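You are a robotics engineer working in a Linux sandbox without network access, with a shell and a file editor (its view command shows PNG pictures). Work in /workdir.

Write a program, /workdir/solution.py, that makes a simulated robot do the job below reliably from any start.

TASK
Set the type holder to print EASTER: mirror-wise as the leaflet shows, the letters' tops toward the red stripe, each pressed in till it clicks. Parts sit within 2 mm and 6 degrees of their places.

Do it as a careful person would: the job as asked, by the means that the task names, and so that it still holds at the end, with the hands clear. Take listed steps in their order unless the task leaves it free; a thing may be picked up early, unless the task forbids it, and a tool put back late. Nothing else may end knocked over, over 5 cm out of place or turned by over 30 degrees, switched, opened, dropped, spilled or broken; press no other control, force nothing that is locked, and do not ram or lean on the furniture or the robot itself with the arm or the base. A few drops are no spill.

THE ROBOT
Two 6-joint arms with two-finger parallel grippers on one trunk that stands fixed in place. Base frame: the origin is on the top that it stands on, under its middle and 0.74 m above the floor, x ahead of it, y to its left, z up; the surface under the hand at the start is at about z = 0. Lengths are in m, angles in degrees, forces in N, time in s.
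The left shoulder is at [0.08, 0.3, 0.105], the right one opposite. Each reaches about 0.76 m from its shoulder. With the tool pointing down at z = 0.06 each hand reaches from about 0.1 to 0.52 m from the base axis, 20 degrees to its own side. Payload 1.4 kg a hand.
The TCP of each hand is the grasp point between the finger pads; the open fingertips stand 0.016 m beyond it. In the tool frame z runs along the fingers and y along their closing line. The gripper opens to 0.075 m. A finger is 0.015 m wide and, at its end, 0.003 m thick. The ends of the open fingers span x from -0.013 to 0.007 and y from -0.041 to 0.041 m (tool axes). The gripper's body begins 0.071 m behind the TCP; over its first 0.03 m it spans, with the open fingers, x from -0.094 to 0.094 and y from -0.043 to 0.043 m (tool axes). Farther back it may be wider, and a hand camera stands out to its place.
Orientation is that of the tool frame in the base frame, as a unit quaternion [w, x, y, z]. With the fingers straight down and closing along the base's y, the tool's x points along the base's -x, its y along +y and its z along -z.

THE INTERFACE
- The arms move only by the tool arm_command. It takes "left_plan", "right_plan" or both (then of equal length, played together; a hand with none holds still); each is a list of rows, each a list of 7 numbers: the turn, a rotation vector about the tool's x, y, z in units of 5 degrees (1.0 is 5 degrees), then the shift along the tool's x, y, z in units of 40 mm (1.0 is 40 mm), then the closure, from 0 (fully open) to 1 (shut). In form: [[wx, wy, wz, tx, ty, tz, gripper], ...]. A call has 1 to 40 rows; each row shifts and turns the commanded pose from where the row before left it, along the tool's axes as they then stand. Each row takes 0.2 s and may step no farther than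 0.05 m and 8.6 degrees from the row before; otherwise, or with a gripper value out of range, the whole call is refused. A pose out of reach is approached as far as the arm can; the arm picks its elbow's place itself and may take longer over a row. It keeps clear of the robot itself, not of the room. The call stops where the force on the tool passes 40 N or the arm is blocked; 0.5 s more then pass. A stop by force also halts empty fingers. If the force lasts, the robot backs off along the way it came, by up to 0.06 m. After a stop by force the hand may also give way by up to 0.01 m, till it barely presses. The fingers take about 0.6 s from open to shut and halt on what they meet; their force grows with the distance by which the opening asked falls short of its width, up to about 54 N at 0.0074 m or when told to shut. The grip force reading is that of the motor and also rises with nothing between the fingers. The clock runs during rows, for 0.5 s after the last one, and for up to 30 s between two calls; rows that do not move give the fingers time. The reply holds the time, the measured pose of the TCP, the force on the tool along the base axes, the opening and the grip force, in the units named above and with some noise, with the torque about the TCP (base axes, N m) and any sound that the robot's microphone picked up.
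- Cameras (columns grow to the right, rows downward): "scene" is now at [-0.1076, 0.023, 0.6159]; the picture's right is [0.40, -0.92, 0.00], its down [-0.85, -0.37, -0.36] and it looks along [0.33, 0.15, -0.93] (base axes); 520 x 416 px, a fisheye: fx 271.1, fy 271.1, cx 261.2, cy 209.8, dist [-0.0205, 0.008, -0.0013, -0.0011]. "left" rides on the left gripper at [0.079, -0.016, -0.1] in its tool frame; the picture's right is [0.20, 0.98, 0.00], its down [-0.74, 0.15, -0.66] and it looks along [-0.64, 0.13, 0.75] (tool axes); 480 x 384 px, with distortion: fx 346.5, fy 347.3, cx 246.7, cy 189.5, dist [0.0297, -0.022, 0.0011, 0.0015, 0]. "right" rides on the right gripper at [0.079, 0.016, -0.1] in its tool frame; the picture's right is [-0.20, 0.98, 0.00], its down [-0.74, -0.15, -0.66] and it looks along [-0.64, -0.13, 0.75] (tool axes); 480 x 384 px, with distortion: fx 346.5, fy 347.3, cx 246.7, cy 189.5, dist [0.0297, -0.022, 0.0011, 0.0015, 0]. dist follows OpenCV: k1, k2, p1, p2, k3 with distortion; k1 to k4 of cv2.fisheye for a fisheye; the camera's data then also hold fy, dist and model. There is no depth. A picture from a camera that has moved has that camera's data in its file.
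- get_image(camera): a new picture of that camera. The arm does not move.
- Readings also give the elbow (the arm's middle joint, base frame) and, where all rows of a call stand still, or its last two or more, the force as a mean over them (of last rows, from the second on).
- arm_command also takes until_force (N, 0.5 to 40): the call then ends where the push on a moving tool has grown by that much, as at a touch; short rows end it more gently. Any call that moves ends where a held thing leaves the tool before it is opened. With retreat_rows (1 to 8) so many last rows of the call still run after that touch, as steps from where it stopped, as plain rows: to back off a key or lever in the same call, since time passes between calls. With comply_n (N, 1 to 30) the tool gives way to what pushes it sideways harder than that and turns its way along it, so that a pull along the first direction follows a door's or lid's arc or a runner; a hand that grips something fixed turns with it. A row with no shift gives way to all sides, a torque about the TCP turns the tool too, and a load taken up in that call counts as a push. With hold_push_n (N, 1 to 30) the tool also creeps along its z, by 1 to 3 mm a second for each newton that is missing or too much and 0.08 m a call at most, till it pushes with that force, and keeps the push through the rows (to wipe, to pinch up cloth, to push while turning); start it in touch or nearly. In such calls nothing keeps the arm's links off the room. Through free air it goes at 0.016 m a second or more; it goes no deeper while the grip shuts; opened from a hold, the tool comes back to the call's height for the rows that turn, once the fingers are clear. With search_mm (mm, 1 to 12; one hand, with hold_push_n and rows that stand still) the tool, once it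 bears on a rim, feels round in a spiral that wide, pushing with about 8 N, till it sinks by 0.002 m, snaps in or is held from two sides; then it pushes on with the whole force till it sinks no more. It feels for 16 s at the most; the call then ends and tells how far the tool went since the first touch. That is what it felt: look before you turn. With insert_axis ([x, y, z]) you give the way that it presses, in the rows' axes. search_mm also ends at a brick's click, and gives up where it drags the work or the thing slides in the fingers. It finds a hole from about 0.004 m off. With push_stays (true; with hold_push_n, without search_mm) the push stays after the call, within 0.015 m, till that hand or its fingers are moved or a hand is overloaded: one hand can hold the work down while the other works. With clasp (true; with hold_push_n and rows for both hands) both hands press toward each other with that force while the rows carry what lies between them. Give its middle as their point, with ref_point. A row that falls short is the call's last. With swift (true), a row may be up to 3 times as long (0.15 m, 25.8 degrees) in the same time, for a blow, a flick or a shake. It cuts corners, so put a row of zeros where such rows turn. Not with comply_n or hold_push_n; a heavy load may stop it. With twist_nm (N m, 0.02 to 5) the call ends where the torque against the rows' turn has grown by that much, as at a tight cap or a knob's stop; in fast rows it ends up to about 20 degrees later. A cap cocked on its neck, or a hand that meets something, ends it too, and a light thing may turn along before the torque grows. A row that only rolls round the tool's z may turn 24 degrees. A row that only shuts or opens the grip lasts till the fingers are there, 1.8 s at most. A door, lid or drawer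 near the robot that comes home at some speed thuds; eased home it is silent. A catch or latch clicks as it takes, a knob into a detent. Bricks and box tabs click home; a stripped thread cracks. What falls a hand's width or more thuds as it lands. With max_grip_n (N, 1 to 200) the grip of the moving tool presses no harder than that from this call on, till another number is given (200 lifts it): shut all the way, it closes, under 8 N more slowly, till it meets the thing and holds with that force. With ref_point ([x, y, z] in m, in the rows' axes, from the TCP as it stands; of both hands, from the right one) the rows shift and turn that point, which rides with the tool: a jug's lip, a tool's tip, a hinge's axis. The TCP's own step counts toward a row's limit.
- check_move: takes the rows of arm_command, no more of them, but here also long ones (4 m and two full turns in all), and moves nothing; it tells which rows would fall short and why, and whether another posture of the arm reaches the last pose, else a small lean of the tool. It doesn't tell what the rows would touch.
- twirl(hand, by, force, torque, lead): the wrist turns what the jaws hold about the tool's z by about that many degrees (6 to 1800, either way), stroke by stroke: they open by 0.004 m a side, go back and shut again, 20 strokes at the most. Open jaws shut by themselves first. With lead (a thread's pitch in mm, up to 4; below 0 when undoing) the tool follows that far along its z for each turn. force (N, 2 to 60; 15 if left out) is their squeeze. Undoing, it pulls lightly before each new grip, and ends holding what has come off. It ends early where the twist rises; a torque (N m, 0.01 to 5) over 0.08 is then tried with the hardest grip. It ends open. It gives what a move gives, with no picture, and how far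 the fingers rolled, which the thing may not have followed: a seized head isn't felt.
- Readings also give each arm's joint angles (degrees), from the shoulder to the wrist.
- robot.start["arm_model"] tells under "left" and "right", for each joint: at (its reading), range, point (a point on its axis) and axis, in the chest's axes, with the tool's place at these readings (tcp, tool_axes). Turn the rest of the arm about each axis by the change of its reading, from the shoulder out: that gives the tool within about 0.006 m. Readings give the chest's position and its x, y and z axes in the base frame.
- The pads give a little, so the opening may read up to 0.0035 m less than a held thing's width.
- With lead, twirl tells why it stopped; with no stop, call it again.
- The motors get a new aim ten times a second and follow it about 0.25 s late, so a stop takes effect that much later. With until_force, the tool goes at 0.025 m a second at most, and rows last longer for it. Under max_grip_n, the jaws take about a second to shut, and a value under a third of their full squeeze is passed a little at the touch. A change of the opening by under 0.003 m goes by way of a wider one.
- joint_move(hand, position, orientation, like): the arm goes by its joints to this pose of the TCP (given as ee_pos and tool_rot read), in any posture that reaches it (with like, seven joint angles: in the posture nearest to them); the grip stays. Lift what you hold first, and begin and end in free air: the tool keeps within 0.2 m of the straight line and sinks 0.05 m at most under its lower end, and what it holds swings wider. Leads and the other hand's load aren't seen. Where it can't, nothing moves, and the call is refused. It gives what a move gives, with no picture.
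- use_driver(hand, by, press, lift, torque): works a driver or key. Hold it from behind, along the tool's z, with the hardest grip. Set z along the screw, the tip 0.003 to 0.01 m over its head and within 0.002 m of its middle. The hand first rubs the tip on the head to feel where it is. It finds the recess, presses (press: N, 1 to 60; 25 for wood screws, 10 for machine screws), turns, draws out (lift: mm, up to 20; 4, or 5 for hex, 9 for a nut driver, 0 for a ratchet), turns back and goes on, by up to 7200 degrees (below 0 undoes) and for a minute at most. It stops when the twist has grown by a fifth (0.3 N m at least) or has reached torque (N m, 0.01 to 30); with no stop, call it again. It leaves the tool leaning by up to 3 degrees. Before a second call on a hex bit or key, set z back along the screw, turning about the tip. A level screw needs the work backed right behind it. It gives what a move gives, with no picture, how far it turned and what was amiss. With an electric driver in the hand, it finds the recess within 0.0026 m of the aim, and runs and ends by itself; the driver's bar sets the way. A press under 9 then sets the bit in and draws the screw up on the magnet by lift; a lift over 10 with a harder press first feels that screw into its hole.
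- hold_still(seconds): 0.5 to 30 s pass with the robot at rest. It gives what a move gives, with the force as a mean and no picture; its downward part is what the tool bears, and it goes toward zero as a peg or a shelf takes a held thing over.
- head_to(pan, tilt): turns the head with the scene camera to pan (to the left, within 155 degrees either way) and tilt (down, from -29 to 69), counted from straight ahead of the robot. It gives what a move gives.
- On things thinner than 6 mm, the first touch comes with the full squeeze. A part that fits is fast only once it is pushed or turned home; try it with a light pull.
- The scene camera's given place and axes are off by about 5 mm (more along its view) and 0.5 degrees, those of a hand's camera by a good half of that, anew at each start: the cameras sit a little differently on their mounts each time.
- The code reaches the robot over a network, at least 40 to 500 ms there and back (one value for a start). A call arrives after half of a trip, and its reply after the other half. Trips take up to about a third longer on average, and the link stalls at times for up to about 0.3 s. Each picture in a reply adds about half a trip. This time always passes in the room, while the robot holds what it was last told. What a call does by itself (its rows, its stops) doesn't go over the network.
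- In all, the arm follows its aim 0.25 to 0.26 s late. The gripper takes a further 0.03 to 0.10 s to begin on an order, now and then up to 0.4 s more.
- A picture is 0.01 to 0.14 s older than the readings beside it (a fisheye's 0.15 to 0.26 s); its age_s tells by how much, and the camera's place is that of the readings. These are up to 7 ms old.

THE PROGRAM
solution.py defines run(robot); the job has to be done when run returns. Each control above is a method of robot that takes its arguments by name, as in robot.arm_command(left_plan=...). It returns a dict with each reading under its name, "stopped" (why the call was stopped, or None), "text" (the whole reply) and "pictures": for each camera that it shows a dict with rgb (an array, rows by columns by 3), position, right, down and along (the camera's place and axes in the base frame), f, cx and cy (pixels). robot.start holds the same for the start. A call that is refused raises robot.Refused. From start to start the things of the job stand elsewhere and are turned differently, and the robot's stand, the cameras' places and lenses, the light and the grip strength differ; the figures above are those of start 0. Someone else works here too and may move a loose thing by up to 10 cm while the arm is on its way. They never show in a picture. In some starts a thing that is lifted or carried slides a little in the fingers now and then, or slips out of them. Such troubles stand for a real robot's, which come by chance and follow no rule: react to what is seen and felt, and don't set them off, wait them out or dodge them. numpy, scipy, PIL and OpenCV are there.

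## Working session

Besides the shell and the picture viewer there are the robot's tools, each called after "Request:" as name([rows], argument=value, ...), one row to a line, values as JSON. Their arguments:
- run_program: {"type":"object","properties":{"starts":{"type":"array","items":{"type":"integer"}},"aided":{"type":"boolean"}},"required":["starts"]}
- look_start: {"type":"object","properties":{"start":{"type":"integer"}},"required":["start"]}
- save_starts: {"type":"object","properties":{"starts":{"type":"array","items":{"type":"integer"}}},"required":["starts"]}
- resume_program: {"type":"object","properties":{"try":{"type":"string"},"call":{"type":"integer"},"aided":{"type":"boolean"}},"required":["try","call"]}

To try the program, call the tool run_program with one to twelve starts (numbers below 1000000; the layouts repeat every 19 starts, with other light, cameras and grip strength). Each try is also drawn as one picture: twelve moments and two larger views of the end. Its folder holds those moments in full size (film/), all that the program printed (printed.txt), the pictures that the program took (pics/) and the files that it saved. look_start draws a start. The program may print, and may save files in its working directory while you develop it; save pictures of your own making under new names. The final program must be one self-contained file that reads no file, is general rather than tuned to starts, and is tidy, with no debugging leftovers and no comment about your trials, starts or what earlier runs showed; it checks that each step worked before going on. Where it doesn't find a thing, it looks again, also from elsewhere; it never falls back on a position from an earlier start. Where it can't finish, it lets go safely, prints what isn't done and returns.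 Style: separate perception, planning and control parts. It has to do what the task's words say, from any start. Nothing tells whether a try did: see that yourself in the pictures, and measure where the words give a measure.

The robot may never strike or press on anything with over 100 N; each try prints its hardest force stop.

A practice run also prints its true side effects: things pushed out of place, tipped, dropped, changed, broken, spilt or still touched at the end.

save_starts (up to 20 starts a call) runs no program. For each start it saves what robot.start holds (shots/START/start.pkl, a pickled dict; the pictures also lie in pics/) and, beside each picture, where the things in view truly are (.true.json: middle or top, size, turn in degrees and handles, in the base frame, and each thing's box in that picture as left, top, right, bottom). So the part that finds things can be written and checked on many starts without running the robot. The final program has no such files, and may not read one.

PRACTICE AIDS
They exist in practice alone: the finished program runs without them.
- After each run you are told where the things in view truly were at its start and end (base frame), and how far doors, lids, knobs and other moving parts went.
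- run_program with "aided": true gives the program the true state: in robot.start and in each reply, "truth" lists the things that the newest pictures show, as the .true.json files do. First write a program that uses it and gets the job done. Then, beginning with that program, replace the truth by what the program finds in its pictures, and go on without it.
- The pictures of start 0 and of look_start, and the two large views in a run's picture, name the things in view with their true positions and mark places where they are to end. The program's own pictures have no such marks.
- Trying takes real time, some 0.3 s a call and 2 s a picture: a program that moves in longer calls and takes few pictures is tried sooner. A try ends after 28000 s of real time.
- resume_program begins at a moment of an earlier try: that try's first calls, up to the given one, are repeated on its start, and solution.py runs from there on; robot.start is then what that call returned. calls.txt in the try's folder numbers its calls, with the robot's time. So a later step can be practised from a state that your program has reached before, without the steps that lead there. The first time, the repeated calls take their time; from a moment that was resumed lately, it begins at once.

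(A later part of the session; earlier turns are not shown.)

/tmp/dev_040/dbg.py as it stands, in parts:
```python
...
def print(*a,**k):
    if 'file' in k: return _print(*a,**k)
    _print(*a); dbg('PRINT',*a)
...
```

View /workdir/view/m.png

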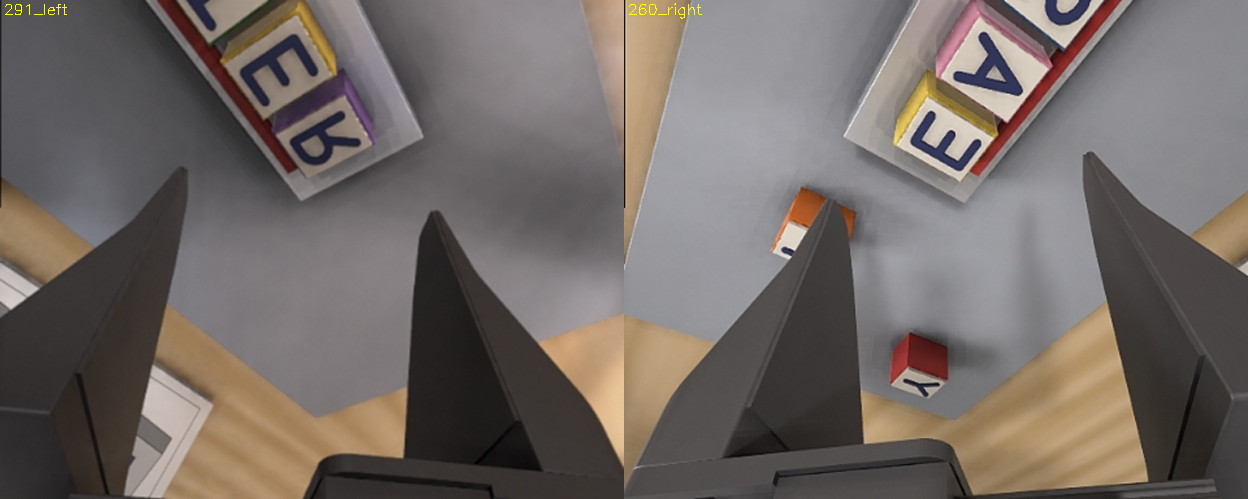

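```bash
cd /workdir; cmp solution.py runs/041_start341/solution.py && echo identical; python3 -c "import ast;ast.parse(open('solution.py').read());print('parses')"; wc -l solution.py; grep -nE "open\(|pickle|truth|imwrite|np\.save|np\.load|\.json" solution.py; ls -d runs/040_* runs/041_* | wc -l; for d in runs/040_* runs/041_*; do cmp -s solution.py $d/solution.py || echo "differs: $d"; echo "$d: $(tail -n 1 $d/printed.txt)"; done
```

```text
identical
parses
2106 solution.py
19
runs/040_start323: EASTER is set: each letter clicked in and was seen in its slot.
runs/040_start324: EASTER is set: each letter clicked in and was seen in its slot.
runs/040_start325: EASTER is set: each letter clicked in and was seen in its slot.
runs/040_start326: EASTER is set: each letter clicked in and was seen in its slot.
runs/040_start327: EASTER is set: each letter clicked in and was seen in its slot.
runs/040_start328: EASTER is set: each letter clicked in and was seen in its slot.
runs/040_start329: EASTER is set: each letter clicked in and was seen in its slot.
runs/040_start330: EASTER is set: each letter clicked in and was seen in its slot.
runs/040_start331: EASTER is set: each letter clicked in and was seen in its slot.
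runs/040_start332: EASTER is set: each letter clicked in and was seen in its slot.
runs/041_start333: EASTER is set: each letter clicked in and was seen in its slot.
runs/041_start334: EASTER is set: each letter clicked in and was seen in its slot.
runs/041_start335: EASTER is set: each letter clicked in and was seen in its slot.
runs/041_start336: EASTER is set: each letter clicked in and was seen in its slot.
runs/041_start337: EASTER is set: each letter clicked in and was seen in its slot.
runs/041_start338: EASTER is set: each letter clicked in and was seen in its slot.
runs/041_start339: EASTER is set: each letter clicked in and was seen in its slot.
runs/041_start340: EASTER is set: each letter clicked in and was seen in its slot.
runs/041_start341: EASTER is set: each letter clicked in and was seen in its slot.
```

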